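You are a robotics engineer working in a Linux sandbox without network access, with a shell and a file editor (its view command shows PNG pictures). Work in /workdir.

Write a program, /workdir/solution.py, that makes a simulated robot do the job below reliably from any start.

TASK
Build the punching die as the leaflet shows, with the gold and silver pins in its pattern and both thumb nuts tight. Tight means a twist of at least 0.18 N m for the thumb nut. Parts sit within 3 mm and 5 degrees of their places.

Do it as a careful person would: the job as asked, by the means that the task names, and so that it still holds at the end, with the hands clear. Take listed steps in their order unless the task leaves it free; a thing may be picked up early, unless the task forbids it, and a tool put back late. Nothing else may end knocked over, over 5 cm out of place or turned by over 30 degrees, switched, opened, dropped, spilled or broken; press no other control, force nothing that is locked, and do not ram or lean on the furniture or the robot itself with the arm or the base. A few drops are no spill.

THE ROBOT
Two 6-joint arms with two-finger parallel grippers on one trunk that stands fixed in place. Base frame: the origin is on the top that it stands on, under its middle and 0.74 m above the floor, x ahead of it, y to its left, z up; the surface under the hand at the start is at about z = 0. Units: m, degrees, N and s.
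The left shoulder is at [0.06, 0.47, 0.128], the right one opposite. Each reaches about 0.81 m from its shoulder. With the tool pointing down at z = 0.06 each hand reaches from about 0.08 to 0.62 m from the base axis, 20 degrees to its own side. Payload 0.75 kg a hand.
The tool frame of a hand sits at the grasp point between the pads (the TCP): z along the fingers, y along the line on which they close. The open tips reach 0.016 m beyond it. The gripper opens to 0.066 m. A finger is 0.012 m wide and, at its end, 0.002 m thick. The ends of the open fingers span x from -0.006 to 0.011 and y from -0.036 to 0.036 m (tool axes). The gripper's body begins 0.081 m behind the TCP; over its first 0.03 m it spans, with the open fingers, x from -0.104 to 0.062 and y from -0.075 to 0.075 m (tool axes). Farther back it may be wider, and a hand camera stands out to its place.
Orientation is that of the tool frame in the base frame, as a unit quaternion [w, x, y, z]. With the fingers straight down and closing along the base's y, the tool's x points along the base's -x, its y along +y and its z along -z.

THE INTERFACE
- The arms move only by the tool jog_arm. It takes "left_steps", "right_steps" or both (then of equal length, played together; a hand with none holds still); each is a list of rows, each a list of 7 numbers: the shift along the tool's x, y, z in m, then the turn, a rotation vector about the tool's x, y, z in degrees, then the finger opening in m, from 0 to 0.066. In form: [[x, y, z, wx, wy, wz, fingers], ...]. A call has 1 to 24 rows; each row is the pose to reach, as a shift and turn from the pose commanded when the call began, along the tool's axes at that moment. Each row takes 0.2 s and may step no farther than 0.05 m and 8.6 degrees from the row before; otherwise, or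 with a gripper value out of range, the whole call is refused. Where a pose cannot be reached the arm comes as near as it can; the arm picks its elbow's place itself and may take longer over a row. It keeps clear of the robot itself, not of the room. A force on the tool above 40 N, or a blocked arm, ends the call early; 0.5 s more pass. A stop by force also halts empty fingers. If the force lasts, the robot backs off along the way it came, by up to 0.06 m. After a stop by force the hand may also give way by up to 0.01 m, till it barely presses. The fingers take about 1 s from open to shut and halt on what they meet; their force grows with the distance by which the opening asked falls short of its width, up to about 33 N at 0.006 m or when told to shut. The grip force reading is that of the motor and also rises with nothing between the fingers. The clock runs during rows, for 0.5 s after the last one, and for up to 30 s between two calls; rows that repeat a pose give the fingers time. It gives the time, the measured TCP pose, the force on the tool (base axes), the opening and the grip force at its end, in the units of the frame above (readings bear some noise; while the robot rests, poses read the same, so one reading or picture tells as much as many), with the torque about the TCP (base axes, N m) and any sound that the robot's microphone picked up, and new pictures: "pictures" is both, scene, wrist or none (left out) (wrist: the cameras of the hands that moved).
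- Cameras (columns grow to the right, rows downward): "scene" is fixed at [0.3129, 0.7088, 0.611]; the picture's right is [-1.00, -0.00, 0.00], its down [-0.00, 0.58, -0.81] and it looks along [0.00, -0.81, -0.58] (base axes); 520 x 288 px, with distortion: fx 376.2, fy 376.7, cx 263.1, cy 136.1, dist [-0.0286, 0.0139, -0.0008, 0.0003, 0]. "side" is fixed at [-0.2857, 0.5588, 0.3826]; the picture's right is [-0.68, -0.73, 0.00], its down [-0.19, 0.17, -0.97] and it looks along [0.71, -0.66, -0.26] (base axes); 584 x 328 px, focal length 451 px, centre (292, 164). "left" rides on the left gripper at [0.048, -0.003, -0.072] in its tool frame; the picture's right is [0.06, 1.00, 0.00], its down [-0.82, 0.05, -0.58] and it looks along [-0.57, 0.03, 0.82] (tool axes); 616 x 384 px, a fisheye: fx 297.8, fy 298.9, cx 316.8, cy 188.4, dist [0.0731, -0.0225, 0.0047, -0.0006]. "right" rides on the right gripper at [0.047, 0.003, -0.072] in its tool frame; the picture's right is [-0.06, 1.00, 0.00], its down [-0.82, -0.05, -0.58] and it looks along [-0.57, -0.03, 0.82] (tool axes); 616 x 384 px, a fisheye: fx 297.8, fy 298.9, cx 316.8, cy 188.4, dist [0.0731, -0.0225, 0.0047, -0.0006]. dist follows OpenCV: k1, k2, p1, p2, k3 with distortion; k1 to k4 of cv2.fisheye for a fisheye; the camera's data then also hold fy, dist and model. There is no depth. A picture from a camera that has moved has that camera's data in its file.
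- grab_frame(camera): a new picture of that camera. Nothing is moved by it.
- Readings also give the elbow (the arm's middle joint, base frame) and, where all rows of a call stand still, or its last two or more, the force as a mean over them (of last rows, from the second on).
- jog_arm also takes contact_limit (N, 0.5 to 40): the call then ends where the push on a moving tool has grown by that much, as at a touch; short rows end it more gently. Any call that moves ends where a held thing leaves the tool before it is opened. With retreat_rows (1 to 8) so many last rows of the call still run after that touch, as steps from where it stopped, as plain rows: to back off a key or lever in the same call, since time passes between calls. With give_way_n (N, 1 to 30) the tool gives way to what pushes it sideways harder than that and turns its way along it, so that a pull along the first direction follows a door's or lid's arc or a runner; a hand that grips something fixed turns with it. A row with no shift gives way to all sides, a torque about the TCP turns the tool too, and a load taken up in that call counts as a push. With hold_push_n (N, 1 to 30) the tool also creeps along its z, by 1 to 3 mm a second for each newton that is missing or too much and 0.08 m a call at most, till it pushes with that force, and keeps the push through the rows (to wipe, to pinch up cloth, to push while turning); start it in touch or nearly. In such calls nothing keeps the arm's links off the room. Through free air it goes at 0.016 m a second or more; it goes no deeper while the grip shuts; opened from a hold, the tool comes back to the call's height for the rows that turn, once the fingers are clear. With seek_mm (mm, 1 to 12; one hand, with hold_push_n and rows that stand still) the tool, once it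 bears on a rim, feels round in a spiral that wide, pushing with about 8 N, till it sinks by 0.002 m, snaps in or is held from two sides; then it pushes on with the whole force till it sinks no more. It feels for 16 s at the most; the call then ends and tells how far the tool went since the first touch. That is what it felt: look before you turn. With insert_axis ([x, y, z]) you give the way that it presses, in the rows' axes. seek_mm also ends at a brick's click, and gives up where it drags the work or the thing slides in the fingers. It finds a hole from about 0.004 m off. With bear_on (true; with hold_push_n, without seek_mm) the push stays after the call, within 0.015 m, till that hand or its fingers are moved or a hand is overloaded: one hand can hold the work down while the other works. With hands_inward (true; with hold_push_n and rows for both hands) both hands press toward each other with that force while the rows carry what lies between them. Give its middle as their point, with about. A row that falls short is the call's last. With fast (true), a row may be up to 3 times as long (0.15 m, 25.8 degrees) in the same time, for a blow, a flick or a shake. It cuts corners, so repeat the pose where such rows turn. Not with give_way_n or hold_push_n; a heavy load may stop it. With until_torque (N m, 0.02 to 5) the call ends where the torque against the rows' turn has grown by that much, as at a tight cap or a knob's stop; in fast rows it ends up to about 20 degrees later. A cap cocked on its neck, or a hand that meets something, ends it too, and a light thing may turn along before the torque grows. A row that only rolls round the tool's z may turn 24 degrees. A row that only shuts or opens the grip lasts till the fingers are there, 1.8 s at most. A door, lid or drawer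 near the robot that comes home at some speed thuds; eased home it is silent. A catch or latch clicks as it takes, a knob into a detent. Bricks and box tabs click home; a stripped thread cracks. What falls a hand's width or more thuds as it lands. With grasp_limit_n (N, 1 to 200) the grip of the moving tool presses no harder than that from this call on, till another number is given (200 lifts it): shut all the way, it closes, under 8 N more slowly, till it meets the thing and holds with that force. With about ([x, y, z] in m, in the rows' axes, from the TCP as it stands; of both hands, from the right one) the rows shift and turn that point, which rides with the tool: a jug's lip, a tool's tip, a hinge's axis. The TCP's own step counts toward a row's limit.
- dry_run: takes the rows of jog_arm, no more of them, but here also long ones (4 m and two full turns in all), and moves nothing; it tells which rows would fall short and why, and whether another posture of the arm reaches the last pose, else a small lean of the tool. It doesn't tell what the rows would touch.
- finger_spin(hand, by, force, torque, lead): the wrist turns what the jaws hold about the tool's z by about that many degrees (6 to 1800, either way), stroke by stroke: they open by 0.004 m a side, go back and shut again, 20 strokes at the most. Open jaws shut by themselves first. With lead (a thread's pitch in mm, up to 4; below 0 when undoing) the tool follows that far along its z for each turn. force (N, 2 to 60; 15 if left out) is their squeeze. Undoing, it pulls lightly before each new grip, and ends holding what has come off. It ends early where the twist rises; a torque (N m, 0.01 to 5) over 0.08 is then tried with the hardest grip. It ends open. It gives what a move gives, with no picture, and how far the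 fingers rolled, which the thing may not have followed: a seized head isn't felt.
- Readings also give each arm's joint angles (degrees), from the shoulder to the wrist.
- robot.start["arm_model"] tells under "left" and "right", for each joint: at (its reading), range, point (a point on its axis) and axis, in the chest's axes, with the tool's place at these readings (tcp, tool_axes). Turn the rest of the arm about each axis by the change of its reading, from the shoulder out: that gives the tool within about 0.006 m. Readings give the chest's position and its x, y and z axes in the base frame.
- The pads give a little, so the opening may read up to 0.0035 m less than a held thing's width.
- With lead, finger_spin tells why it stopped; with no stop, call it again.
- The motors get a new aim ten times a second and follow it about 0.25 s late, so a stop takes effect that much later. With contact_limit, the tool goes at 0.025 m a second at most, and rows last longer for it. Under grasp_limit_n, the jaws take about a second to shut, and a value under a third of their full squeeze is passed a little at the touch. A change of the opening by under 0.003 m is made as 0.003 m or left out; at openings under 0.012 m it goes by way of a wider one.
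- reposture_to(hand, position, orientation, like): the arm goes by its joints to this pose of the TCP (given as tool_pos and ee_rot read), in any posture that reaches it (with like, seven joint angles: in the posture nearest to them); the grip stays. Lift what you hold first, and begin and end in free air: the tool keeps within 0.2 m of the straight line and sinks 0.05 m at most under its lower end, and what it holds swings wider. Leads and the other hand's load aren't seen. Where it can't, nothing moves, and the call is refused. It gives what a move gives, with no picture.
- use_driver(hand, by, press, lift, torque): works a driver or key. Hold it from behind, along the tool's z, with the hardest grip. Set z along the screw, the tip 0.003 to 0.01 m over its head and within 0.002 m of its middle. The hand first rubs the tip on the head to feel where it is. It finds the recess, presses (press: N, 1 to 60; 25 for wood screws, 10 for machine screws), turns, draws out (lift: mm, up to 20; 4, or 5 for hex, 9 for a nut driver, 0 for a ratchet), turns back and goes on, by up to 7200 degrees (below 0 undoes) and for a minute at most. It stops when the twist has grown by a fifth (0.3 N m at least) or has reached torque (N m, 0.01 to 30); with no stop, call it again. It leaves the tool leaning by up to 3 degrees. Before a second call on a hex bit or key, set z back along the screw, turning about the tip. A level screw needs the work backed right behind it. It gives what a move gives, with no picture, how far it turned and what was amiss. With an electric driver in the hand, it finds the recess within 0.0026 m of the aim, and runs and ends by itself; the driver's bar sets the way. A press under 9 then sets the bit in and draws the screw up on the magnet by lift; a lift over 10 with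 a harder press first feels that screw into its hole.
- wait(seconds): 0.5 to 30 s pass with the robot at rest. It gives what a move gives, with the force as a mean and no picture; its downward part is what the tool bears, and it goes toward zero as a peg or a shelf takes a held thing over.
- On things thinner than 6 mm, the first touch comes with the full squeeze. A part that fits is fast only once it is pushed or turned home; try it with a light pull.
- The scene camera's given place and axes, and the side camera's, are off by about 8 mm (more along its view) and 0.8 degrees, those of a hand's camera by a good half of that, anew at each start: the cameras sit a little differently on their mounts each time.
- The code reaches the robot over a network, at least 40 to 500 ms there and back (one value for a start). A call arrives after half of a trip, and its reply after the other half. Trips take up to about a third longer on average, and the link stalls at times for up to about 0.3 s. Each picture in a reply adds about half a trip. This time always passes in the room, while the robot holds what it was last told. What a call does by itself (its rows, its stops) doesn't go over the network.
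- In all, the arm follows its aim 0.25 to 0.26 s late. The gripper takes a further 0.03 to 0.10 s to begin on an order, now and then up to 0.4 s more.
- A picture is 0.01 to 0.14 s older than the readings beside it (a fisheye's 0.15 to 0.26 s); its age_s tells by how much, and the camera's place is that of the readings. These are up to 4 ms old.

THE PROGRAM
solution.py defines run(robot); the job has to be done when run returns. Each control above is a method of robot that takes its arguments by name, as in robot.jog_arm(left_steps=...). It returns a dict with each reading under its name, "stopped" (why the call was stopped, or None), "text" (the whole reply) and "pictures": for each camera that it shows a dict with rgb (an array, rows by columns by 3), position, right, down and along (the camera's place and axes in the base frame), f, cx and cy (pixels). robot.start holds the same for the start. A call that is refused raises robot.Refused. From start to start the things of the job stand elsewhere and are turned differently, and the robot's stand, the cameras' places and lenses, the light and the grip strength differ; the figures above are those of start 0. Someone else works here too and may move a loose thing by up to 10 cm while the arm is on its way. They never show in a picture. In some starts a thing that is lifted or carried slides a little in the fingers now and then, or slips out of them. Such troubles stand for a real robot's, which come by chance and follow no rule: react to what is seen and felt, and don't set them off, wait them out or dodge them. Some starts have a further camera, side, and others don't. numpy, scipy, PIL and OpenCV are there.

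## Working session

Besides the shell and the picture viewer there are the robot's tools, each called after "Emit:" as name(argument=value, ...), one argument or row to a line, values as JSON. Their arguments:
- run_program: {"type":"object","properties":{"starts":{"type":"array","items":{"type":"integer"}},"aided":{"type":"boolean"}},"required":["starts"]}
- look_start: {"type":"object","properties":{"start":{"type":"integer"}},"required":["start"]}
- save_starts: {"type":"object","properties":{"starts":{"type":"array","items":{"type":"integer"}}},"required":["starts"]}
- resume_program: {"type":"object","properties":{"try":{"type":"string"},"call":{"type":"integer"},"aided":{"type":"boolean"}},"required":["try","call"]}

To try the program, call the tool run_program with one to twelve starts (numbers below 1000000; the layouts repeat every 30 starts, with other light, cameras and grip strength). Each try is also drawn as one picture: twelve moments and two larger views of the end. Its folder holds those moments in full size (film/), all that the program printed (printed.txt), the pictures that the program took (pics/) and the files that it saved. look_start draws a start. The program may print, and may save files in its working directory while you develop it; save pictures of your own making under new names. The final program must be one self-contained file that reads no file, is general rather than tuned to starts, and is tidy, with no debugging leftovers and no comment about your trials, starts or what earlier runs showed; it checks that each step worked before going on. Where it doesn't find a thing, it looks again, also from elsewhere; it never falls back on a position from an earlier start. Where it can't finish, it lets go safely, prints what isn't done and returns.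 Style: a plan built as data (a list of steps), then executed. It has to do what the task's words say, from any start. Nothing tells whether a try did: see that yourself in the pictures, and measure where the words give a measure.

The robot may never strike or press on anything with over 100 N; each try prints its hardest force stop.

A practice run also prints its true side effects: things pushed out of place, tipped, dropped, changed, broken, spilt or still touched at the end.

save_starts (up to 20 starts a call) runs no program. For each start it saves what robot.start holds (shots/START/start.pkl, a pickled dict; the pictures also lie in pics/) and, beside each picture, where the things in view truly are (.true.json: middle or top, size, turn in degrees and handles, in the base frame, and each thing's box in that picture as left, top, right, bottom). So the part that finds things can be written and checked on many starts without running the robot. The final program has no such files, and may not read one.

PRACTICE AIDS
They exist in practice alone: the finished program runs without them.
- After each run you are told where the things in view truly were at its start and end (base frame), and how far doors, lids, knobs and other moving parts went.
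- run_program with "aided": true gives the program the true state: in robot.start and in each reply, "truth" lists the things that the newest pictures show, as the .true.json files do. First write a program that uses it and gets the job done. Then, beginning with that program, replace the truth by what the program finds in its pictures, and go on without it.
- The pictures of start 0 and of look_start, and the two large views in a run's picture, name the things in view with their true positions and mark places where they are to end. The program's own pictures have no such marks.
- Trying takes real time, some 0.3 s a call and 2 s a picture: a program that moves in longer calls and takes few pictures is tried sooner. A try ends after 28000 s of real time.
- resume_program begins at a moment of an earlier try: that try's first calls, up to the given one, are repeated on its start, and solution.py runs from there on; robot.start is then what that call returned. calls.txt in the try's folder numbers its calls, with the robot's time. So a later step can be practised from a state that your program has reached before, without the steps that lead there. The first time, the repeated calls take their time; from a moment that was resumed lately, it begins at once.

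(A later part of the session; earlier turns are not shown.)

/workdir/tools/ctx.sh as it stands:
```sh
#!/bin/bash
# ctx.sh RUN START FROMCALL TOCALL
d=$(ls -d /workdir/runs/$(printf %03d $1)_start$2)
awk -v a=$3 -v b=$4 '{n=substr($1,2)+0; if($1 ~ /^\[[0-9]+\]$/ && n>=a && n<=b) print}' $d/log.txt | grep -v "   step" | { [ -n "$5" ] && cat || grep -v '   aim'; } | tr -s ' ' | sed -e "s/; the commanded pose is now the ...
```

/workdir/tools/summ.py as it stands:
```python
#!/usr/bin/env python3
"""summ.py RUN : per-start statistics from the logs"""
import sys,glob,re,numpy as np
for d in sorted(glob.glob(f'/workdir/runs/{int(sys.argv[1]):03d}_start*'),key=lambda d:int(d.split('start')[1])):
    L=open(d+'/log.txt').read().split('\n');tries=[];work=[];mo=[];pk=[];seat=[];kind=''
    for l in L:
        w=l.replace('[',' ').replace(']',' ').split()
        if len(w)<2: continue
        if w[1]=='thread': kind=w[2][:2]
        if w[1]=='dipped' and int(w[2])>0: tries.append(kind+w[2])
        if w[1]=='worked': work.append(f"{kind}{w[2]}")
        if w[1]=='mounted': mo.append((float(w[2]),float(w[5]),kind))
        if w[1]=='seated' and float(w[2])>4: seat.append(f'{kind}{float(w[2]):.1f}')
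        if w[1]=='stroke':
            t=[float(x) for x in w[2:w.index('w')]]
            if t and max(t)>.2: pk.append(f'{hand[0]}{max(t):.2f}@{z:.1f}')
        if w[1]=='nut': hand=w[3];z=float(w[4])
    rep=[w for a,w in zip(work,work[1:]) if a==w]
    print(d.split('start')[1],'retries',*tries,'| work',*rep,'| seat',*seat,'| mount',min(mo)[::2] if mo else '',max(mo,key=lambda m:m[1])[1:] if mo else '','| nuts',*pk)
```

Emit:
run_program(
  starts=[134,135,136,137,138,139,140,141,142,143,144,145],
)

```text
start 134: the program ran to its end; ended at 1812 s after 921 calls; force stops 0; side effects: none; picture: runs/035_start134/film.png
truly, at the start (base frame, m): guide bar middle [0.365, -0.26, 0.019], turned -4.0 degrees; pin carrier middle [0.357, -0.368, 0.016], turned -4.0 degrees; pressure bar middle [0.361, -0.315, 0.016], turned -4.0 degrees; long punch pin middle [0.402, 0.08, 0.032], turned -75.0 degrees; short punch pin middle [0.393, 0.115, 0.03], turned -75.0 degrees; long punch pin middle [0.411, 0.045, 0.032], turned -75.0 degrees; short punch pin middle [0.42, 0.011, 0.03], turned -75.0 degrees; short punch pin middle [0.447, -0.094, 0.03], turned -75.0 degrees; long punch pin middle [0.429, -0.024, 0.032], turned -75.0 degrees; short punch pin middle [0.456, -0.129, 0.03], turned -75.0 degrees; long punch pin middle [0.438, -0.059, 0.032], turned -75.0 degrees; brass spacer middle [0.283, 0.246, 0.021], turned -67.0 degrees; urethane buffer middle [0.338, 0.269, 0.02], turned -67.0 degrees; brass spacer middle [0.306, 0.191, 0.021], turned -67.0 degrees; urethane buffer middle [0.361, 0.214, 0.02], turned -67.0 degrees; thumb nut middle [0.393, 0.293, 0.017], turned 113.0 degrees
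truly, at the end (base frame, m): guide bar middle [0.297, -0.025, 0.03], turned 90.0 degrees; pin carrier middle [0.297, -0.025, 0.061], turned 90.0 degrees; pressure bar middle [0.296, -0.025, 0.078], turned 90.0 degrees; long punch pin middle [0.297, 0.064, 0.049], turned -90.0 degrees; short punch pin middle [0.297, 0.038, 0.051], turned -105.0 degrees; long punch pin middle [0.297, 0.013, 0.049], turned -89.0 degrees; short punch pin middle [0.297, -0.013, 0.051], turned -105.0 degrees; short punch pin middle [0.297, -0.037, 0.051], turned -64.0 degrees; long punch pin middle [0.297, -0.063, 0.049], turned -75.0 degrees; short punch pin middle [0.297, -0.088, 0.051], turned -62.0 degrees; long punch pin middle [0.297, -0.114, 0.049], turned -59.0 degrees; brass spacer middle [0.297, 0.097, 0.02], turned -75.0 degrees; urethane buffer middle [0.297, 0.097, 0.046], turned -91.0 degrees; brass spacer middle [0.297, -0.148, 0.02], turned -88.0 degrees; urethane buffer middle [0.297, -0.147, 0.047], turned -128.0 degrees; thumb nut middle [0.297, 0.097, 0.089], turned -131.0 degrees
all steps done 921 1811.3

start 135: the program ran to its end; ended at 1393 s after 922 calls; force stops 0; side effects: none; picture: runs/035_start135/film.png
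truly, at the start (base frame, m): guide bar middle [0.313, -0.273, 0.019], turned 19.0 degrees; pin carrier middle [0.349, -0.375, 0.016], turned 19.0 degrees; pressure bar middle [0.332, -0.325, 0.016], turned 19.0 degrees; long punch pin middle [0.443, 0.053, 0.032], turned -86.0 degrees; short punch pin middle [0.441, 0.089, 0.03], turned -86.0 degrees; long punch pin middle [0.446, 0.017, 0.032], turned -86.0 degrees; short punch pin middle [0.449, -0.019, 0.03], turned -86.0 degrees; short punch pin middle [0.456, -0.127, 0.03], turned -86.0 degrees; long punch pin middle [0.451, -0.055, 0.032], turned -86.0 degrees; short punch pin middle [0.459, -0.163, 0.03], turned -86.0 degrees; long punch pin middle [0.454, -0.091, 0.032], turned -86.0 degrees; brass spacer middle [0.305, 0.29, 0.021], turned -96.0 degrees; urethane buffer middle [0.364, 0.284, 0.02], turned -96.0 degrees; brass spacer middle [0.299, 0.231, 0.021], turned -96.0 degrees; urethane buffer middle [0.358, 0.225, 0.02], turned -96.0 degrees; thumb nut middle [0.424, 0.278, 0.017], turned 84.0 degrees
truly, at the end (base frame, m): guide bar middle [0.297, -0.026, 0.03], turned 90.0 degrees; pin carrier middle [0.296, -0.026, 0.061], turned 90.0 degrees; pressure bar middle [0.296, -0.025, 0.078], turned 90.0 degrees; long punch pin middle [0.296, 0.063, 0.049], turned -91.0 degrees; short punch pin middle [0.296, 0.037, 0.051], turned -120.0 degrees; long punch pin middle [0.296, 0.012, 0.049], turned -91.0 degrees; short punch pin middle [0.296, -0.013, 0.051], turned -105.0 degrees; short punch pin middle [0.296, -0.038, 0.051], turned -61.0 degrees; long punch pin middle [0.296, -0.064, 0.049], turned -75.0 degrees; short punch pin middle [0.296, -0.089, 0.051], turned -45.0 degrees; long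 punch pin middle [0.296, -0.115, 0.049], turned -61.0 degrees; brass spacer middle [0.296, 0.097, 0.02], turned -120.0 degrees; urethane buffer middle [0.296, 0.097, 0.047], turned -140.0 degrees; brass spacer middle [0.296, -0.148, 0.02], turned -135.0 degrees; urethane buffer middle [0.296, -0.147, 0.047], turned -149.0 degrees; thumb nut middle [0.297, 0.097, 0.089], turned -120.0 degrees
all steps done 922 1392.6

start 136: the program ran to its end; ended at 1648 s after 941 calls; force stops 0; side effects: none; picture: runs/035_start136/film.png
truly, at the start (base frame, m): guide bar middle [0.314, -0.264, 0.019], turned 17.0 degrees; pin carrier middle [0.345, -0.367, 0.016], turned 17.0 degrees; pressure bar middle [0.33, -0.316, 0.016], turned 17.0 degrees; long punch pin middle [0.43, 0.054, 0.032], turned -95.0 degrees; short punch pin middle [0.433, 0.089, 0.03], turned -95.0 degrees; long punch pin middle [0.427, 0.018, 0.032], turned -95.0 degrees; short punch pin middle [0.424, -0.018, 0.03], turned -95.0 degrees; short punch pin middle [0.414, -0.126, 0.03], turned -95.0 degrees; long punch pin middle [0.42, -0.054, 0.032], turned -95.0 degrees; short punch pin middle [0.41, -0.162, 0.03], turned -95.0 degrees; long punch pin middle [0.417, -0.09, 0.032], turned -95.0 degrees; brass spacer middle [0.306, 0.262, 0.021], turned -97.0 degrees; urethane buffer middle [0.365, 0.254, 0.02], turned -97.0 degrees; brass spacer middle [0.298, 0.202, 0.021], turned -97.0 degrees; urethane buffer middle [0.358, 0.195, 0.02], turned -97.0 degrees; thumb nut middle [0.425, 0.246, 0.017], turned 83.0 degrees
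truly, at the end (base frame, m): guide bar middle [0.298, -0.025, 0.03], turned 90.0 degrees; pin carrier middle [0.297, -0.025, 0.061], turned 90.0 degrees; pressure bar middle [0.297, -0.024, 0.078], turned 90.0 degrees; long punch pin middle [0.297, 0.064, 0.049], turned -106.0 degrees; short punch pin middle [0.297, 0.039, 0.051], turned -120.0 degrees; long punch pin middle [0.297, 0.013, 0.049], turned -134.0 degrees; short punch pin middle [0.297, -0.012, 0.051], turned -120.0 degrees; short punch pin middle [0.297, -0.037, 0.051], turned -75.0 degrees; long punch pin middle [0.298, -0.062, 0.049], turned -74.0 degrees; short punch pin middle [0.298, -0.088, 0.051], turned -75.0 degrees; long punch pin middle [0.298, -0.113, 0.049], turned -75.0 degrees; brass spacer middle [0.298, 0.097, 0.02], turned -120.0 degrees; urethane buffer middle [0.297, 0.097, 0.047], turned -120.0 degrees; brass spacer middle [0.298, -0.147, 0.02], turned -148.0 degrees; urethane buffer middle [0.298, -0.147, 0.047], turned -169.0 degrees; thumb nut middle [0.297, 0.097, 0.089], turned -115.0 degrees
all steps done 941 1647.8

start 137: the program ran to its end; ended at 1181 s after 514 calls; force stops 0; side effects: none; picture: runs/035_start137/film.png
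truly, at the start (base frame, m): guide bar middle [0.378, -0.261, 0.019], turned -27.0 degrees; pin carrier middle [0.329, -0.357, 0.016], turned -27.0 degrees; pressure bar middle [0.353, -0.31, 0.016], turned -27.0 degrees; long punch pin middle [0.417, 0.077, 0.032], turned -99.0 degrees; short punch pin middle [0.423, 0.113, 0.03], turned -99.0 degrees; long punch pin middle [0.411, 0.042, 0.032], turned -99.0 degrees; short punch pin middle [0.405, 0.006, 0.03], turned -99.0 degrees; short punch pin middle [0.388, -0.1, 0.03], turned -99.0 degrees; long punch pin middle [0.4, -0.029, 0.032], turned -99.0 degrees; short punch pin middle [0.382, -0.136, 0.03], turned -99.0 degrees; long punch pin middle [0.394, -0.065, 0.032], turned -99.0 degrees; brass spacer middle [0.28, 0.287, 0.021], turned -105.0 degrees; urethane buffer middle [0.338, 0.271, 0.02], turned -105.0 degrees; brass spacer middle [0.265, 0.229, 0.021], turned -105.0 degrees; urethane buffer middle [0.323, 0.213, 0.02], turned -105.0 degrees; thumb nut middle [0.396, 0.256, 0.017], turned 75.0 degrees
truly, at the end (base frame, m): guide bar middle [0.213, 0.0, 0.007], turned 90.0 degrees; pin carrier middle [0.329, -0.357, 0.016], turned -27.0 degrees; pressure bar middle [0.353, -0.31, 0.016], turned -27.0 degrees; long punch pin middle [0.417, 0.077, 0.032], turned -99.0 degrees; short punch pin middle [0.423, 0.113, 0.03], turned -99.0 degrees; long punch pin middle [0.411, 0.042, 0.032], turned -99.0 degrees; short punch pin middle [0.405, 0.006, 0.03], turned -99.0 degrees; short punch pin middle [0.388, -0.1, 0.03], turned -99.0 degrees; long punch pin middle [0.4, -0.029, 0.032], turned -99.0 degrees; short punch pin middle [0.382, -0.136, 0.03], turned -99.0 degrees; long punch pin middle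 [0.394, -0.065, 0.032], turned -99.0 degrees; brass spacer middle [0.296, 0.095, 0.021], turned -120.0 degrees; urethane buffer middle [0.338, 0.271, 0.02], turned -105.0 degrees; brass spacer middle [0.296, -0.15, 0.021], turned -134.0 degrees; urethane buffer middle [0.323, 0.213, 0.02], turned -105.0 degrees; thumb nut middle [0.396, 0.256, 0.017], turned 75.0 degrees
trouble ('mount', guide bar, 'right') 193 the guide bar jams on the posts
trouble ('mount', guide bar, 'right') 248 the guide bar jams on the posts
trouble ('mount', guide bar, 'right') 311 the guide bar jams on the posts
trouble ('mount', guide bar, 'right') 368 the guide bar jams on the posts
trouble ('mount', guide bar, 'right') 437 the guide bar jams on the posts
trouble ('mount', guide bar, 'right') 501 the guide bar jams on the posts
GAVE UP at 12 mount guide bar right 501

start 138: the program ran to its end; ended at 1651 s after 913 calls; force stops 0; side effects: none; picture: runs/035_start138/film.png
truly, at the start (base frame, m): guide bar middle [0.305, -0.259, 0.019], turned -14.0 degrees; pin carrier middle [0.279, -0.364, 0.016], turned -14.0 degrees; pressure bar middle [0.292, -0.312, 0.016], turned -14.0 degrees; long punch pin middle [0.437, 0.071, 0.032], turned -87.0 degrees; short punch pin middle [0.435, 0.107, 0.03], turned -87.0 degrees; long punch pin middle [0.438, 0.035, 0.032], turned -87.0 degrees; short punch pin middle [0.445, -0.109, 0.03], turned -87.0 degrees; long punch pin middle [0.442, -0.037, 0.032], turned -87.0 degrees; short punch pin middle [0.446, -0.145, 0.03], turned -87.0 degrees; long punch pin middle [0.443, -0.073, 0.032], turned -87.0 degrees; brass spacer middle [0.246, 0.282, 0.021], turned -100.0 degrees; urethane buffer middle [0.305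, 0.272, 0.02], turned -100.0 degrees; brass spacer middle [0.236, 0.223, 0.021], turned -100.0 degrees; urethane buffer middle [0.295, 0.212, 0.02], turned -100.0 degrees; thumb nut middle [0.364, 0.261, 0.017], turned 80.0 degrees; thumb nut middle [0.354, 0.202, 0.017], turned 80.0 degrees
truly, at the end (base frame, m): guide bar middle [0.297, -0.025, 0.03], turned 90.0 degrees; pin carrier middle [0.297, -0.025, 0.061], turned 90.0 degrees; pressure bar middle [0.296, -0.025, 0.078], turned 90.0 degrees; urethane buffer middle [0.296, 0.097, 0.046], turned -120.0 degrees; urethane buffer middle [0.297, -0.147, 0.047], turned -167.0 degrees; thumb nut middle [0.297, 0.097, 0.089], turned -159.0 degrees; thumb nut middle [0.297, -0.147, 0.089], turned 64.0 degrees; binding disc middle [0.276, 0.401, 0.026], turned -90.0 degrees; binding disc middle [0.276, 0.439, 0.026], turned -90.0 degrees; binding disc middle [0.276, 0.363, 0.026], turned -90.0 degrees; binding disc middle [0.276, 0.477, 0.026], turned -90.0 degrees; binding disc middle [0.338, 0.401, 0.026], turned -90.0 degrees; binding disc middle [0.338, 0.439, 0.026], turned -90.0 degrees; binding disc middle [0.338, 0.363, 0.026], turned -90.0 degrees; binding disc middle [0.338, 0.477, 0.026], turned -90.0 degrees; disc rack middle [0.337, 0.42, 0.01], turned -90.0 degrees
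all steps done 913 1651.2

start 139: the program ran to its end; ended at 1720 s after 947 calls; force stops 0; side effects: none; picture: runs/035_start139/film.png
truly, at the start (base frame, m): guide bar middle [0.363, -0.242, 0.019], turned 12.0 degrees; pin carrier middle [0.385, -0.347, 0.016], turned 12.0 degrees; pressure bar middle [0.374, -0.295, 0.016], turned 12.0 degrees; long punch pin middle [0.387, 0.062, 0.032], turned -74.0 degrees; short punch pin middle [0.378, 0.097, 0.03], turned -74.0 degrees; long punch pin middle [0.397, 0.027, 0.032], turned -74.0 degrees; short punch pin middle [0.407, -0.007, 0.03], turned -74.0 degrees; short punch pin middle [0.437, -0.111, 0.03], turned -74.0 degrees; long punch pin middle [0.417, -0.042, 0.032], turned -74.0 degrees; short punch pin middle [0.447, -0.146, 0.03], turned -74.0 degrees; long punch pin middle [0.427, -0.076, 0.032], turned -74.0 degrees; brass spacer middle [0.282, 0.251, 0.021], turned -89.0 degrees; urethane buffer middle [0.342, 0.252, 0.02], turned -89.0 degrees; brass spacer middle [0.283, 0.191, 0.021], turned -89.0 degrees; urethane buffer middle [0.343, 0.192, 0.02], turned -89.0 degrees; thumb nut middle [0.402, 0.254, 0.017], turned 91.0 degrees
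truly, at the end (base frame, m): guide bar middle [0.297, -0.025, 0.03], turned 90.0 degrees; pin carrier middle [0.296, -0.025, 0.061], turned 90.0 degrees; pressure bar middle [0.297, -0.025, 0.078], turned 90.0 degrees; long punch pin middle [0.297, 0.063, 0.049], turned -93.0 degrees; short punch pin middle [0.297, 0.038, 0.051], turned -105.0 degrees; long punch pin middle [0.297, 0.012, 0.049], turned -92.0 degrees; short punch pin middle [0.297, -0.013, 0.051], turned -90.0 degrees; short punch pin middle [0.297, -0.038, 0.051], turned -60.0 degrees; long punch pin middle [0.297, -0.064, 0.049], turned -60.0 degrees; short punch pin middle [0.297, -0.089, 0.051], turned -45.0 degrees; long punch pin middle [0.296, -0.114, 0.049], turned -65.0 degrees; brass spacer middle [0.296, 0.097, 0.02], turned -98.0 degrees; urethane buffer middle [0.297, 0.097, 0.047], turned -121.0 degrees; brass spacer middle [0.297, -0.147, 0.02], turned -119.0 degrees; urethane buffer middle [0.297, -0.147, 0.047], turned -149.0 degrees; thumb nut middle [0.297, 0.097, 0.089], turned -107.0 degrees
all steps done 947 1719.8

start 140: the program ran to its end; ended at 1401 s after 906 calls; force stops 0; side effects: none; picture: runs/035_start140/film.png
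truly, at the start (base frame, m): guide bar middle [0.313, -0.231, 0.019], turned -9.0 degrees; pin carrier middle [0.296, -0.338, 0.016], turned -9.0 degrees; pressure bar middle [0.305, -0.285, 0.016], turned -9.0 degrees; long punch pin middle [0.412, 0.058, 0.032], turned -81.0 degrees; short punch pin middle [0.406, 0.094, 0.03], turned -81.0 degrees; long punch pin middle [0.417, 0.023, 0.032], turned -81.0 degrees; short punch pin middle [0.423, -0.013, 0.03], turned -81.0 degrees; short punch pin middle [0.44, -0.12, 0.03], turned -81.0 degrees; long punch pin middle [0.428, -0.049, 0.032], turned -81.0 degrees; short punch pin middle [0.445, -0.155, 0.03], turned -81.0 degrees; long punch pin middle [0.434, -0.084, 0.032], turned -81.0 degrees; brass spacer middle [0.259, 0.246, 0.021], turned -100.0 degrees; urethane buffer middle [0.318, 0.235, 0.02], turned -100.0 degrees; brass spacer middle [0.248, 0.186, 0.021], turned -100.0 degrees; urethane buffer middle [0.307, 0.176, 0.02], turned -100.0 degrees; thumb nut middle [0.377, 0.225, 0.017], turned 80.0 degrees
truly, at the end (base frame, m): guide bar middle [0.297, -0.025, 0.03], turned 90.0 degrees; pin carrier middle [0.297, -0.026, 0.061], turned 90.0 degrees; pressure bar middle [0.296, -0.026, 0.078], turned 90.0 degrees; long punch pin middle [0.297, 0.063, 0.049], turned -91.0 degrees; short punch pin middle [0.297, 0.038, 0.051], turned -90.0 degrees; long punch pin middle [0.297, 0.012, 0.049], turned -89.0 degrees; short punch pin middle [0.297, -0.013, 0.051], turned -105.0 degrees; short punch pin middle [0.297, -0.038, 0.051], turned -60.0 degrees; long punch pin middle [0.297, -0.064, 0.049], turned -60.0 degrees; short punch pin middle [0.297, -0.089, 0.051], turned -46.0 degrees; long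 punch pin middle [0.297, -0.115, 0.049], turned -61.0 degrees; brass spacer middle [0.297, 0.097, 0.02], turned -121.0 degrees; urethane buffer middle [0.297, 0.097, 0.047], turned -120.0 degrees; brass spacer middle [0.296, -0.148, 0.02], turned -147.0 degrees; urethane buffer middle [0.296, -0.147, 0.047], turned -149.0 degrees; thumb nut middle [0.297, 0.097, 0.089], turned -120.0 degrees
trouble ('mount', pressure bar, 'right') 559 the pressure bar has slipped
all steps done 906 1401.0

start 141: the program ran to its end; ended at 1587 s after 964 calls; force stops 0; side effects: none; picture: runs/035_start141/film.png
truly, at the start (base frame, m): guide bar middle [0.323, -0.246, 0.019], turned 3.0 degrees; pin carrier middle [0.328, -0.354, 0.016], turned 3.0 degrees; pressure bar middle [0.326, -0.301, 0.016], turned 3.0 degrees; long punch pin middle [0.427, 0.042, 0.032], turned -102.0 degrees; short punch pin middle [0.435, 0.077, 0.03], turned -102.0 degrees; long punch pin middle [0.42, 0.006, 0.032], turned -102.0 degrees; short punch pin middle [0.413, -0.029, 0.03], turned -102.0 degrees; short punch pin middle [0.391, -0.135, 0.03], turned -102.0 degrees; long punch pin middle [0.405, -0.064, 0.032], turned -102.0 degrees; short punch pin middle [0.383, -0.17, 0.03], turned -102.0 degrees; long punch pin middle [0.398, -0.099, 0.032], turned -102.0 degrees; brass spacer middle [0.309, 0.293, 0.021], turned -100.0 degrees; urethane buffer middle [0.368, 0.283, 0.02], turned -100.0 degrees; brass spacer middle [0.298, 0.234, 0.021], turned -100.0 degrees; urethane buffer middle [0.357, 0.224, 0.02], turned -100.0 degrees; thumb nut middle [0.427, 0.272, 0.017], turned 80.0 degrees
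truly, at the end (base frame, m): guide bar middle [0.297, -0.025, 0.03], turned 90.0 degrees; pin carrier middle [0.297, -0.025, 0.061], turned 90.0 degrees; pressure bar middle [0.296, -0.025, 0.078], turned 90.0 degrees; long punch pin middle [0.296, 0.063, 0.049], turned -118.0 degrees; short punch pin middle [0.297, 0.038, 0.051], turned -134.0 degrees; long punch pin middle [0.297, 0.012, 0.049], turned -105.0 degrees; short punch pin middle [0.297, -0.013, 0.051], turned -135.0 degrees; short punch pin middle [0.297, -0.038, 0.051], turned -90.0 degrees; long punch pin middle [0.297, -0.064, 0.049], turned -90.0 degrees; short punch pin middle [0.297, -0.089, 0.051], turned -75.0 degrees; long punch pin middle [0.297, -0.114, 0.049], turned -90.0 degrees; brass spacer middle [0.297, 0.097, 0.02], turned -121.0 degrees; urethane buffer middle [0.296, 0.097, 0.046], turned -134.0 degrees; brass spacer middle [0.297, -0.147, 0.02], turned -168.0 degrees; urethane buffer middle [0.297, -0.147, 0.047], turned -166.0 degrees; thumb nut middle [0.297, 0.097, 0.089], turned -167.0 degrees
trouble ('mount', thumb nut, 'right') 617 the left arm stopped early (stopped in row 24 (left hand): the held thing left the tool; t
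trouble ('mount', thumb nut, 'right') 637 the right arm stopped early (stopped in row 6 (right hand): the held thing left the tool; 
all steps done 964 1587.4

start 142: the program ran to its end; ended at 1022 s after 525 calls; force stops 0; side effects: none; picture: runs/035_start142/film.png
truly, at the start (base frame, m): guide bar middle [0.371, -0.255, 0.019], turned -19.0 degrees; pin carrier middle [0.335, -0.357, 0.016], turned -19.0 degrees; pressure bar middle [0.353, -0.307, 0.016], turned -19.0 degrees; long punch pin middle [0.427, 0.068, 0.032], turned -91.0 degrees; short punch pin middle [0.428, 0.104, 0.03], turned -91.0 degrees; long punch pin middle [0.426, 0.032, 0.032], turned -91.0 degrees; short punch pin middle [0.425, -0.004, 0.03], turned -91.0 degrees; short punch pin middle [0.423, -0.112, 0.03], turned -91.0 degrees; long punch pin middle [0.424, -0.04, 0.032], turned -91.0 degrees; short punch pin middle [0.422, -0.148, 0.03], turned -91.0 degrees; long punch pin middle [0.424, -0.076, 0.032], turned -91.0 degrees; brass spacer middle [0.269, 0.286, 0.021], turned -87.0 degrees; urethane buffer middle [0.329, 0.289, 0.02], turned -87.0 degrees; brass spacer middle [0.272, 0.226, 0.021], turned -87.0 degrees; urethane buffer middle [0.332, 0.229, 0.02], turned -87.0 degrees; thumb nut middle [0.389, 0.292, 0.017], turned 93.0 degrees
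truly, at the end (base frame, m): guide bar middle [0.204, -0.002, 0.007], turned 96.0 degrees; pin carrier middle [0.335, -0.357, 0.016], turned -19.0 degrees; pressure bar middle [0.353, -0.307, 0.016], turned -19.0 degrees; long punch pin middle [0.427, 0.068, 0.032], turned -91.0 degrees; short punch pin middle [0.428, 0.104, 0.03], turned -91.0 degrees; long punch pin middle [0.426, 0.032, 0.032], turned -91.0 degrees; short punch pin middle [0.425, -0.004, 0.03], turned -91.0 degrees; short punch pin middle [0.423, -0.112, 0.03], turned -91.0 degrees; long punch pin middle [0.424, -0.04, 0.032], turned -91.0 degrees; short punch pin middle [0.422, -0.148, 0.03], turned -91.0 degrees; long punch pin middle [0.424, -0.076, 0.032], turned -91.0 degrees; brass spacer middle [0.294, 0.093, 0.021], turned -99.0 degrees; urethane buffer middle [0.329, 0.289, 0.02], turned -87.0 degrees; brass spacer middle [0.295, -0.152, 0.021], turned -135.0 degrees; urethane buffer middle [0.332, 0.229, 0.02], turned -87.0 degrees; thumb nut middle [0.389, 0.292, 0.017], turned 93.0 degrees
trouble ('mount', guide bar, 'right') 192 the guide bar jams on the posts
trouble ('mount', guide bar, 'right') 262 the guide bar jams on the posts
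trouble ('mount', guide bar, 'right') 329 the guide bar jams on the posts
trouble ('mount', guide bar, 'right') 388 the guide bar jams on the posts
trouble ('mount', guide bar, 'right') 448 the guide bar jams on the posts
trouble ('mount', guide bar, 'right') 512 the guide bar jams on the posts
GAVE UP at 12 mount guide bar right 512

start 143: the program ran to its end; ended at 253 s after 127 calls; force stops 0; side effects: none; picture: runs/035_start143/film.png
truly, at the start (base frame, m): guide bar middle [0.312, -0.253, 0.019], turned 4.0 degrees; pin carrier middle [0.319, -0.361, 0.016], turned 4.0 degrees; pressure bar middle [0.315, -0.308, 0.016], turned 4.0 degrees; long punch pin middle [0.381, 0.051, 0.032], turned -91.0 degrees; short punch pin middle [0.382, 0.087, 0.03], turned -91.0 degrees; long punch pin middle [0.381, 0.015, 0.032], turned -91.0 degrees; short punch pin middle [0.38, -0.021, 0.03], turned -91.0 degrees; short punch pin middle [0.378, -0.129, 0.03], turned -91.0 degrees; long punch pin middle [0.38, -0.057, 0.032], turned -91.0 degrees; short punch pin middle [0.378, -0.165, 0.03], turned -91.0 degrees; long punch pin middle [0.379, -0.093, 0.032], turned -91.0 degrees; brass spacer middle [0.282, 0.257, 0.021], turned -104.0 degrees; urethane buffer middle [0.34, 0.242, 0.02], turned -104.0 degrees; brass spacer middle [0.268, 0.198, 0.021], turned -104.0 degrees; urethane buffer middle [0.326, 0.184, 0.02], turned -104.0 degrees; thumb nut middle [0.399, 0.228, 0.017], turned 76.0 degrees
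truly, at the end (base frame, m): guide bar middle [0.312, -0.253, 0.019], turned 4.0 degrees; pin carrier middle [0.319, -0.361, 0.016], turned 4.0 degrees; pressure bar middle [0.315, -0.308, 0.016], turned 4.0 degrees; long punch pin middle [0.381, 0.051, 0.032], turned -91.0 degrees; short punch pin middle [0.382, 0.087, 0.03], turned -91.0 degrees; long punch pin middle [0.381, 0.015, 0.032], turned -91.0 degrees; short punch pin middle [0.38, -0.021, 0.03], turned -91.0 degrees; short punch pin middle [0.378, -0.129, 0.03], turned -91.0 degrees; long punch pin middle [0.38, -0.057, 0.032], turned -91.0 degrees; short punch pin middle [0.378, -0.165, 0.03], turned -91.0 degrees; long punch pin middle [0.379, -0.093, 0.032], turned -91.0 degrees; brass spacer middle [0.282, 0.257, 0.021], turned -104.0 degrees; urethane buffer middle [0.34, 0.242, 0.02], turned -104.0 degrees; brass spacer middle [0.268, 0.198, 0.021], turned -104.0 degrees; urethane buffer middle [0.326, 0.184, 0.02], turned -104.0 degrees; thumb nut middle [0.399, 0.228, 0.017], turned 76.0 degrees
trouble ('mount', spacer, 'left') 49 the fingers missed the spacer
trouble ('mount', spacer, 'left') 64 the fingers missed the spacer
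trouble ('mount', spacer, 'left') 77 the fingers missed the spacer
trouble ('mount', spacer, 'left') 91 the fingers missed the spacer
trouble ('mount', spacer, 'left') 107 the fingers missed the spacer
trouble ('mount', spacer, 'left') 121 the fingers missed the spacer
GAVE UP at 10 mount spacer left 121

start 144: the program ran to its end; ended at 1657 s after 884 calls; force stops 0; side effects: none; picture: runs/035_start144/film.png
truly, at the start (base frame, m): guide bar middle [0.38, -0.223, 0.019], turned 4.0 degrees; pin carrier middle [0.388, -0.331, 0.016], turned 4.0 degrees; pressure bar middle [0.384, -0.278, 0.016], turned 4.0 degrees; long punch pin middle [0.411, 0.08, 0.032], turned -93.0 degrees; short punch pin middle [0.413, 0.116, 0.03], turned -93.0 degrees; long punch pin middle [0.409, 0.044, 0.032], turned -93.0 degrees; short punch pin middle [0.408, 0.008, 0.03], turned -93.0 degrees; short punch pin middle [0.402, -0.1, 0.03], turned -93.0 degrees; long punch pin middle [0.406, -0.028, 0.032], turned -93.0 degrees; short punch pin middle [0.401, -0.136, 0.03], turned -93.0 degrees; long punch pin middle [0.404, -0.064, 0.032], turned -93.0 degrees; brass spacer middle [0.154, 0.236, 0.021], turned -81.0 degrees; urethane buffer middle [0.213, 0.246, 0.02], turned -81.0 degrees; brass spacer middle [0.163, 0.177, 0.021], turned -81.0 degrees; urethane buffer middle [0.222, 0.186, 0.02], turned -81.0 degrees; thumb nut middle [0.272, 0.255, 0.017], turned 99.0 degrees
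truly, at the end (base frame, m): guide bar middle [0.297, -0.025, 0.03], turned 90.0 degrees; pin carrier middle [0.297, -0.025, 0.061], turned 90.0 degrees; pressure bar middle [0.296, -0.024, 0.078], turned 90.0 degrees; long punch pin middle [0.296, 0.064, 0.049], turned -105.0 degrees; short punch pin middle [0.296, 0.038, 0.051], turned -105.0 degrees; long punch pin middle [0.297, 0.013, 0.049], turned -106.0 degrees; short punch pin middle [0.297, -0.013, 0.051], turned -120.0 degrees; short punch pin middle [0.297, -0.038, 0.051], turned -75.0 degrees; long punch pin middle [0.297, -0.063, 0.049], turned -93.0 degrees; short punch pin middle [0.297, -0.089, 0.051], turned -75.0 degrees; long punch pin middle [0.297, -0.114, 0.049], turned -89.0 degrees; brass spacer middle [0.297, 0.097, 0.02], turned -68.0 degrees; urethane buffer middle [0.297, 0.097, 0.047], turned -100.0 degrees; brass spacer middle [0.297, -0.147, 0.02], turned -88.0 degrees; urethane buffer middle [0.297, -0.147, 0.047], turned -105.0 degrees; thumb nut middle [0.297, 0.097, 0.089], turned -83.0 degrees
all steps done 884 1657.0

start 145: the program ran to its end; ended at 1524 s after 906 calls; force stops 0; side effects: none; picture: runs/035_start145/film.png
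truly, at the start (base frame, m): guide bar middle [0.403, -0.223, 0.019], turned 1.0 degrees; pin carrier middle [0.404, -0.331, 0.016], turned 1.0 degrees; pressure bar middle [0.403, -0.278, 0.016], turned 1.0 degrees; long punch pin middle [0.454, 0.075, 0.032], turned -109.0 degrees; short punch pin middle [0.466, 0.109, 0.03], turned -109.0 degrees; long punch pin middle [0.442, 0.041, 0.032], turned -109.0 degrees; short punch pin middle [0.43, 0.007, 0.03], turned -109.0 degrees; short punch pin middle [0.394, -0.094, 0.03], turned -109.0 degrees; long punch pin middle [0.418, -0.026, 0.032], turned -109.0 degrees; short punch pin middle [0.382, -0.128, 0.03], turned -109.0 degrees; long punch pin middle [0.406, -0.06, 0.032], turned -109.0 degrees; brass spacer middle [0.254, 0.267, 0.021], turned -80.0 degrees; urethane buffer middle [0.313, 0.278, 0.02], turned -80.0 degrees; brass spacer middle [0.265, 0.208, 0.021], turned -80.0 degrees; urethane buffer middle [0.324, 0.219, 0.02], turned -80.0 degrees; thumb nut middle [0.372, 0.288, 0.017], turned 100.0 degrees
truly, at the end (base frame, m): guide bar middle [0.297, -0.025, 0.03], turned 90.0 degrees; pin carrier middle [0.297, -0.025, 0.061], turned 90.0 degrees; pressure bar middle [0.296, -0.025, 0.078], turned 90.0 degrees; long punch pin middle [0.297, 0.064, 0.049], turned -121.0 degrees; short punch pin middle [0.297, 0.038, 0.051], turned -120.0 degrees; long punch pin middle [0.297, 0.013, 0.049], turned -120.0 degrees; short punch pin middle [0.297, -0.013, 0.051], turned -135.0 degrees; short punch pin middle [0.297, -0.038, 0.051], turned -75.0 degrees; long punch pin middle [0.297, -0.063, 0.049], turned -105.0 degrees; short punch pin middle [0.298, -0.089, 0.051], turned -75.0 degrees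; long punch pin middle [0.298, -0.114, 0.049], turned -105.0 degrees; brass spacer middle [0.297, 0.097, 0.02], turned -95.0 degrees; urethane buffer middle [0.297, 0.097, 0.047], turned -105.0 degrees; brass spacer middle [0.297, -0.147, 0.02], turned -135.0 degrees; urethane buffer middle [0.297, -0.147, 0.047], turned -121.0 degrees; thumb nut middle [0.297, 0.097, 0.089], turned -89.0 degrees
all steps done 906 1524.2
```

```bash
cd /workdir; python3 tools/summ.py 35; W=200 tools/ctx.sh 35 137 105 200 | grep -v "  dip"| head -70
```

```text
134 retries | work | seat | mount (0.59, 'bu') (1.48, 'go') | nuts l0.34@81.8 r0.35@82.2 l0.33@81.7
135 retries go1 | work | seat | mount (0.58, 'bu') (2.82, 'go') | nuts l0.34@82.1 r0.33@82.8 l0.32@82.2
136 retries | work | seat | mount (0.56, 'pr') (1.56, 'go') | nuts l0.35@82.5 r0.35@82.8 l0.38@82.7
137 retries | work gu29 gu29 gu29 gu29 gu29 gu29 gu29 gu29 gu29 gu29 gu29 gu29 gu29 gu29 gu29 gu29 gu29 gu29 gu29 gu29 gu29 gu29 gu29 gu29 gu29 gu29 gu29 gu29 gu29 gu29 gu29 gu29 gu29 gu29 gu29 gu29 gu29 gu29 gu29 gu29 gu29 gu29 | seat | mount (0.78, 'sp') (0.31, 'sp') | nuts
138 retries | work | seat | mount (0.63, 'bu') (1.05, 'si') | nuts l0.32@82.0 r0.32@82.2 l0.21@81.5 l0.25@81.5
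139 retries | work | seat | mount (0.68, 'go') (1.46, 'go') | nuts l0.30@81.5 r0.32@82.8 l0.30@82.0
140 retries | work | seat | mount (0.54, 'pr') (1.46, 'si') | nuts l0.34@82.5 r0.32@83.0 l0.32@82.5
141 retries th1 | work | seat | mount (0.67, 'bu') (1.47, 'th') | nuts l0.29@82.6 l0.28@82.1 l0.33@81.7 r0.31@82.5 l0.39@82.2
142 retries | work gu29 gu29 gu29 gu29 gu29 gu29 gu29 gu29 gu29 gu29 gu29 gu29 gu29 gu29 gu29 gu29 gu29 gu29 gu29 gu29 gu29 gu29 gu29 gu29 gu29 gu29 gu29 gu29 gu29 gu29 gu29 gu29 gu29 gu29 gu29 gu29 gu29 gu29 gu29 gu29 gu29 gu29 | seat | mount (0.72, 'sp') (-0.8, 'sp') | nuts
143 retries | work | seat | mount   | nuts
144 retries | work | seat | mount (0.68, 'bu') (1.56, 'si') | nuts l0.32@83.1 r0.36@83.7 l0.42@82.9
145 retries | work | seat | mount (0.53, 'bu') (1.05, 'si') | nuts l0.30@82.4 r0.34@83.4 l0.28@82.3
[108] dip 12.4 told 10.4 left 3.44
[109] dip 12.4 told 13.4 left -0.7
[110] fit#41 spacer:0.85 prior 0.6 n 107
[110] held [ 2.5 3.55 15.36] [-0.02 0.03 0.05] w 23.5
[110] dipped 0 [-0.18 -0.04 -7.64]
[112] dip 4.77 told 2.77 left 4.29
[113] dip 4.77 told 7.06 left 0.71
[114] dip 4.77 told 7.77 left -0.09
[114] seated -0.09
[117] fit#42 die:0.90 spacer:0.78 prior 1.7 n 310
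[117] mounted 0.78 [-0.25 0.03 -1. -0. -0. 0. ]
[117] STEP 12 mount guide bar right die 0 92 23 t 274.0 real 218.1 09:33:53
[117] choose 1.97 13.66 [ 32.92 15.05 113.02 2.03 50.64 58.98]
[117] choose 1.97 13.66 [ 32.92 15.05 113.02 2.03 50.64 58.98]
[117] pick guide bar
[120] fit#43 guide :0.98 prior 3.8 n 212
[122] fit#44 guide :0.97 prior 5.6 n 208
[126] dip 20.81 told 18.81 left 2.64
[127] dip 20.81 told 21.45 left 0.36
[128] fit#45 guide :0.97 prior 6.3 n 208
[128] closed in [ 0.62 -2.44 -0.8 -1.16 0.34 0.4 ]
[129] grip 27.5
[131] fit#46 guide :0.95 prior 7.2 n 209
[131] held [-0.68 2.71 2.67] [-0.08 6.86 -0.17 0.02 -1.34 -0.4 ] w 27.5
[131] choose 1.03 40.09 [ 61.7 37.56 72.75 3.31 69.55 -31.31]
[131] thread guide bar
[134] fit#47 die:0.89 prior 1.1 n 98
[134] fit#48 guide :0.88 prior 0.6 n 209
[134] held [-0.69 2.83 2.66] [-0.01 0.14 -0.08 -0.01 0.12 0.06] w 27.5
[137] fit#49 guide :0.92 prior 0.6 n 209
[137] held [-0.68 2.91 2.68] [ 0. 0.08 0.16 0.01 0.08 -0.12] w 27.5
[138] fit#50 die:0.86 spacer:0.81 guide :0.93 prior 2.0 n 500
[138] watched [-122.28 0.18 90.51 121.52 0.32 90.35] [ 1.01 0.07 -0.06 1. -0.32 -0.52] [-1.36 2.92 2.68] die [295.42 -26.37 0. 0. -0. 89.22]
[150] dip 8.98 told 6.98 left 0.98
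[151] fit#51 guide :0.95 prior 0.8 n 209
[151] held [-0.73 2.98 2.67] [ 0.63 0.11 -0.21 0.63 0.01 0.21] w 27.5
[151] dipped 0 [ 0.14 -0.18 -4.62 0.16 -0.32 -8.33]
[154] fit#52 guide :0.92 prior 0.4 n 201
[154] held [-0.72 2.98 2.67] [ 0.02 -0.07 -0.09 0.01 0.08 0.09] w 27.5
[154] worked 81 [0 0] [-0.48 74.27 -0.34 72.55]
[159] fit#53 guide :0.98 prior 0.4 n 195
[159] held [-0.76 3.02 2.66] [-0.04 0.02 -0.26 -0.04 0.06 0.23] w 27.5
[159] worked 29 [0 0] [-0.01 29.66 -0.46 30.26]
[164] fit#54 guide :0.98 prior 0.3 n 196
[164] held [-0.78 3.04 2.66] [-0.02 -0.01 -0. -0.02 0.06 -0. ] w 27.5
[164] worked 29 [0 0] [-0.19 29.72 -0.93 30.4 ]
[168] fit#55 guide :0.97 prior 0.3 n 196
[168] held [-0.77 3.05 2.58] [ 0.01 -0. -0.76 0.01 0.02 0.62] w 27.5
[168] worked 29 [-1 0] [-0.02 29.88 -0.43 30.11]
[173] fit#56 guide :0.91 prior 0.2 n 198
[173] held [-0.77 3.06 2.56] [-0. -0.01 -0.34 0. 0.02 0.3 ] w 27.5
[173] worked 29 [1 0] [ 0.13 30.16 -0.02 29.84]
[178] fit#57 guide :0.98 prior 0.2 n 195
[178] held [-0.79 3.08 2.55] [-0.03 0.03 -0.27 -0.02 0.01 0.24] w 27.5
[178] worked 29 [ 0 -1] [-0.41 30.22 -0.32 29.42]
[183] fit#58 guide :0.98 prior 0.2 n 196
[183] held [-0.77 3.08 2.49] [ 0.01 -0.01 -0.42 0.02 0.02 0.31] w 27.5
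[183] worked 29 [0 1] [ 0.24 30.77 0.14 29.69]
[188] fit#59 guide :0.97 prior 0.1 n 195
[188] held [-0.74 3.08 2.47] [ 0.03 -0.01 -0.19 0.03 0. 0.15] w 27.5
[188] worked 29 [-2 0] [ 0. 29.95 -0.28 30.73]
[193] fit#60 guide :0.96 prior 0.6 n 197
[193] held [-0.82 3.08 2.5 ] [-0.08 0.23 1.08 -0.08 -0.23 -1.02] w 27.5
[193] worked 29 [2 0] [-0.05 28.54 -0.29 31.3 ]
[193] TROUBLE the guide bar jams on the posts
[197] choose 1.02 43.56 [ 61.92 36.05 75.1 2.4 67.37 -30.79]
[197] thread guide bar
[200] fit#61 die:0.92 spacer:0.11 prior 0.6 n 102
[200] fit#62 guide :0.91 prior 0.7 n 209
[200] held [-0.82 3.06 2.38] [-0.01 -0.18 -1.98 0.02 0.14 1.74] w 27.5
```

```bash
cd /workdir && W=200 tools/ctx.sh 35 143 0 66 | head -70
```

```text
[0] STEP 0 wake left t 0.0 real 0.0 09:29:25
[2] fit#1 finger:0.79 prior 2.3 n 180
[2] STEP 1 wake right t 2.1 real 2.53 09:29:27
[4] fit#2 finger:0.90 prior 1.7 n 180
[4] STEP 2 learn_arm right t 4.7 real 4.81 09:29:30
[7] fit#3 die:0.91 prior 2.4 n 561
[9] fit#4 die:0.86 prior 0.7 n 530
[9] learn [-1.47 -0.07 -0.23 4.03 1.05 -0.35] [295.75 -20.03 89.73]
[11] fit#5 die:0.89 prior 1.5 n 582
[11] learn [-1.55 -0.12 -0.13 4.23 1.2 -0.41] [295.25 -20.62 89.7 ]
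[13] fit#6 die:0.93 prior 0.5 n 407
[13] learn [-1.53 -0.08 -0.21 4.18 1.26 -0.44] [295.27 -20.69 89.75]
[13] STEP 3 find right guide bar 1 t 28.7 real 22.43 09:29:47
[16] fit#7 guide :0.95 prior 0.9 n 347
[18] fit#8 guide :0.79 prior 0.5 n 384
[18] fit#9 guide :0.18 prior 0.5 n 323
[18] STEP 4 find right pin carrier 1 t 42.0 real 33.83 09:29:59
[20] fit#10 pin ca:0.97 prior 0.7 n 308
[20] STEP 5 find right pressure bar 1 t 46.1 real 38.39 09:30:03
[22] fit#11 pressu:0.71 prior 0.7 n 254
[22] STEP 6 find right rack 2 t 49.4 real 41.85 09:30:07
[24] fit#12 rack:0.98 gold p:0.81 gold p:0.81 gold p:0.87 gold p:0.84 gold p:0.75 gold p:0.82 gold p:0.89 gold p:0.78 prior 2.7 n 822
[24] STEP 7 learn_arm left t 56.7 real 48.02 09:30:13
[27] fit#13 die:0.93 prior 3.3 n 551
[29] fit#14 die:0.91 prior 0.5 n 503
[29] learn [ 0.53 1.32 -0.47 -1.37 0.08 0.02] [297.59 -28.61 91.84]
[31] fit#15 die:0.92 prior 3.3 n 589
[31] learn [ 0.45 1.03 0.03 -1.66 0.06 2.8 ] [294.35 -28.15 88.73]
[33] fit#16 die:0.94 prior 3.0 n 471
[33] learn [ 0.32 1.16 -0.14 -1.59 0.1 2.72] [292.7 -29.65 88.67]
[33] STEP 8 find left tray 1 t 84.0 real 69.09 09:30:34
[35] fit#17 tray:0.79 spacer:0.47 spacer:0.47 buffer:0.86 buffer:0.85 thumb :0.58 thumb :0.61 prior 1.9 n 804
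[35] fit#18 tray:0.96 spacer:0.90 spacer:0.76 buffer:0.93 buffer:0.89 thumb :0.90 thumb :0.91 prior 2.5 n 803
[35] STEP 9 sort_pins t 89.3 real 76.3 09:30:41
[38] fit#19 rack:0.89 gold p:0.76 gold p:0.85 gold p:0.81 gold p:0.78 gold p:0.85 gold p:0.76 gold p:0.80 gold p:0.79 prior 1.6 n 839
[38] heights [2.12 5.89 6.04 1.85 6.09 5.93 2.3 2.53]
[41] fit#20 rack:0.88 gold p:0.83 gold p:0.80 gold p:0.74 gold p:0.83 gold p:0.85 gold p:0.83 gold p:0.84 gold p:0.83 prior 1.7 n 900
[41] heights [2.13 6. 6.07 1.78 6.23 6.28 2.03 2.17]
[41] STEP 10 mount spacer left die 121.9 92 18 t 110.6 real 91.4 09:30:56
[41] choose 0.08 22.41 [-44.88 2.92 124.82 1.79 51.08 -2.27]
[41] choose 0.08 22.41 [-44.88 2.92 124.82 1.79 51.08 -2.27]
[41] pick spacer
[43] fit#21 tray:0.88 spacer:0.73 spacer:0.84 buffer:0.93 buffer:0.96 thumb :0.94 thumb :0.95 prior 2.9 n 633
[45] fit#22 tray:0.90 spacer:0.83 buffer:0.96 buffer:0.93 thumb :0.91 thumb :0.96 prior 1.7 n 474
[46] dip 8.88 told 6.88 left 3.37
[47] dip 8.88 told 10.25 left -0.53
[48] fit#23 tray:0.90 spacer:0.79 buffer:0.97 buffer:0.94 thumb :0.89 thumb :0.96 prior 1.6 n 469
[48] closed in [ 0.68 0.52 0.82 -0.1 0.19 -0.06]
[49] grip 0.0
[49] TROUBLE the fingers missed the spacer
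[54] choose 0.05 22.56 [-44.47 1.89 125.71 1.57 51.48 -1.53]
[54] choose 0.05 22.56 [-44.47 1.89 125.71 1.57 51.48 -1.53]
[54] pick spacer
[56] fit#24 tray:0.88 spacer:0.72 spacer:0.78 buffer:0.94 buffer:0.93 thumb :0.95 thumb :0.95 prior 0.9 n 642
[58] fit#25 tray:0.89 spacer:0.75 buffer:0.95 buffer:0.96 thumb :0.89 thumb :0.95 prior 1.6 n 474
[60] dip 7.84 told 5.84 left 1.35
[61] dip 7.84 told 7.2 left 0.86
[62] dip 7.84 told 8.2 left -1.32
[63] fit#26 tray:0.89 spacer:0.80 buffer:0.96 buffer:0.94 thumb :0.89 thumb :0.96 prior 1.1 n 468
[63] closed in [ 0.11 -0.03 1.21 0.21 0.18 0.08]
[64] grip 0.0
[64] TROUBLE the fingers missed the spacer
```

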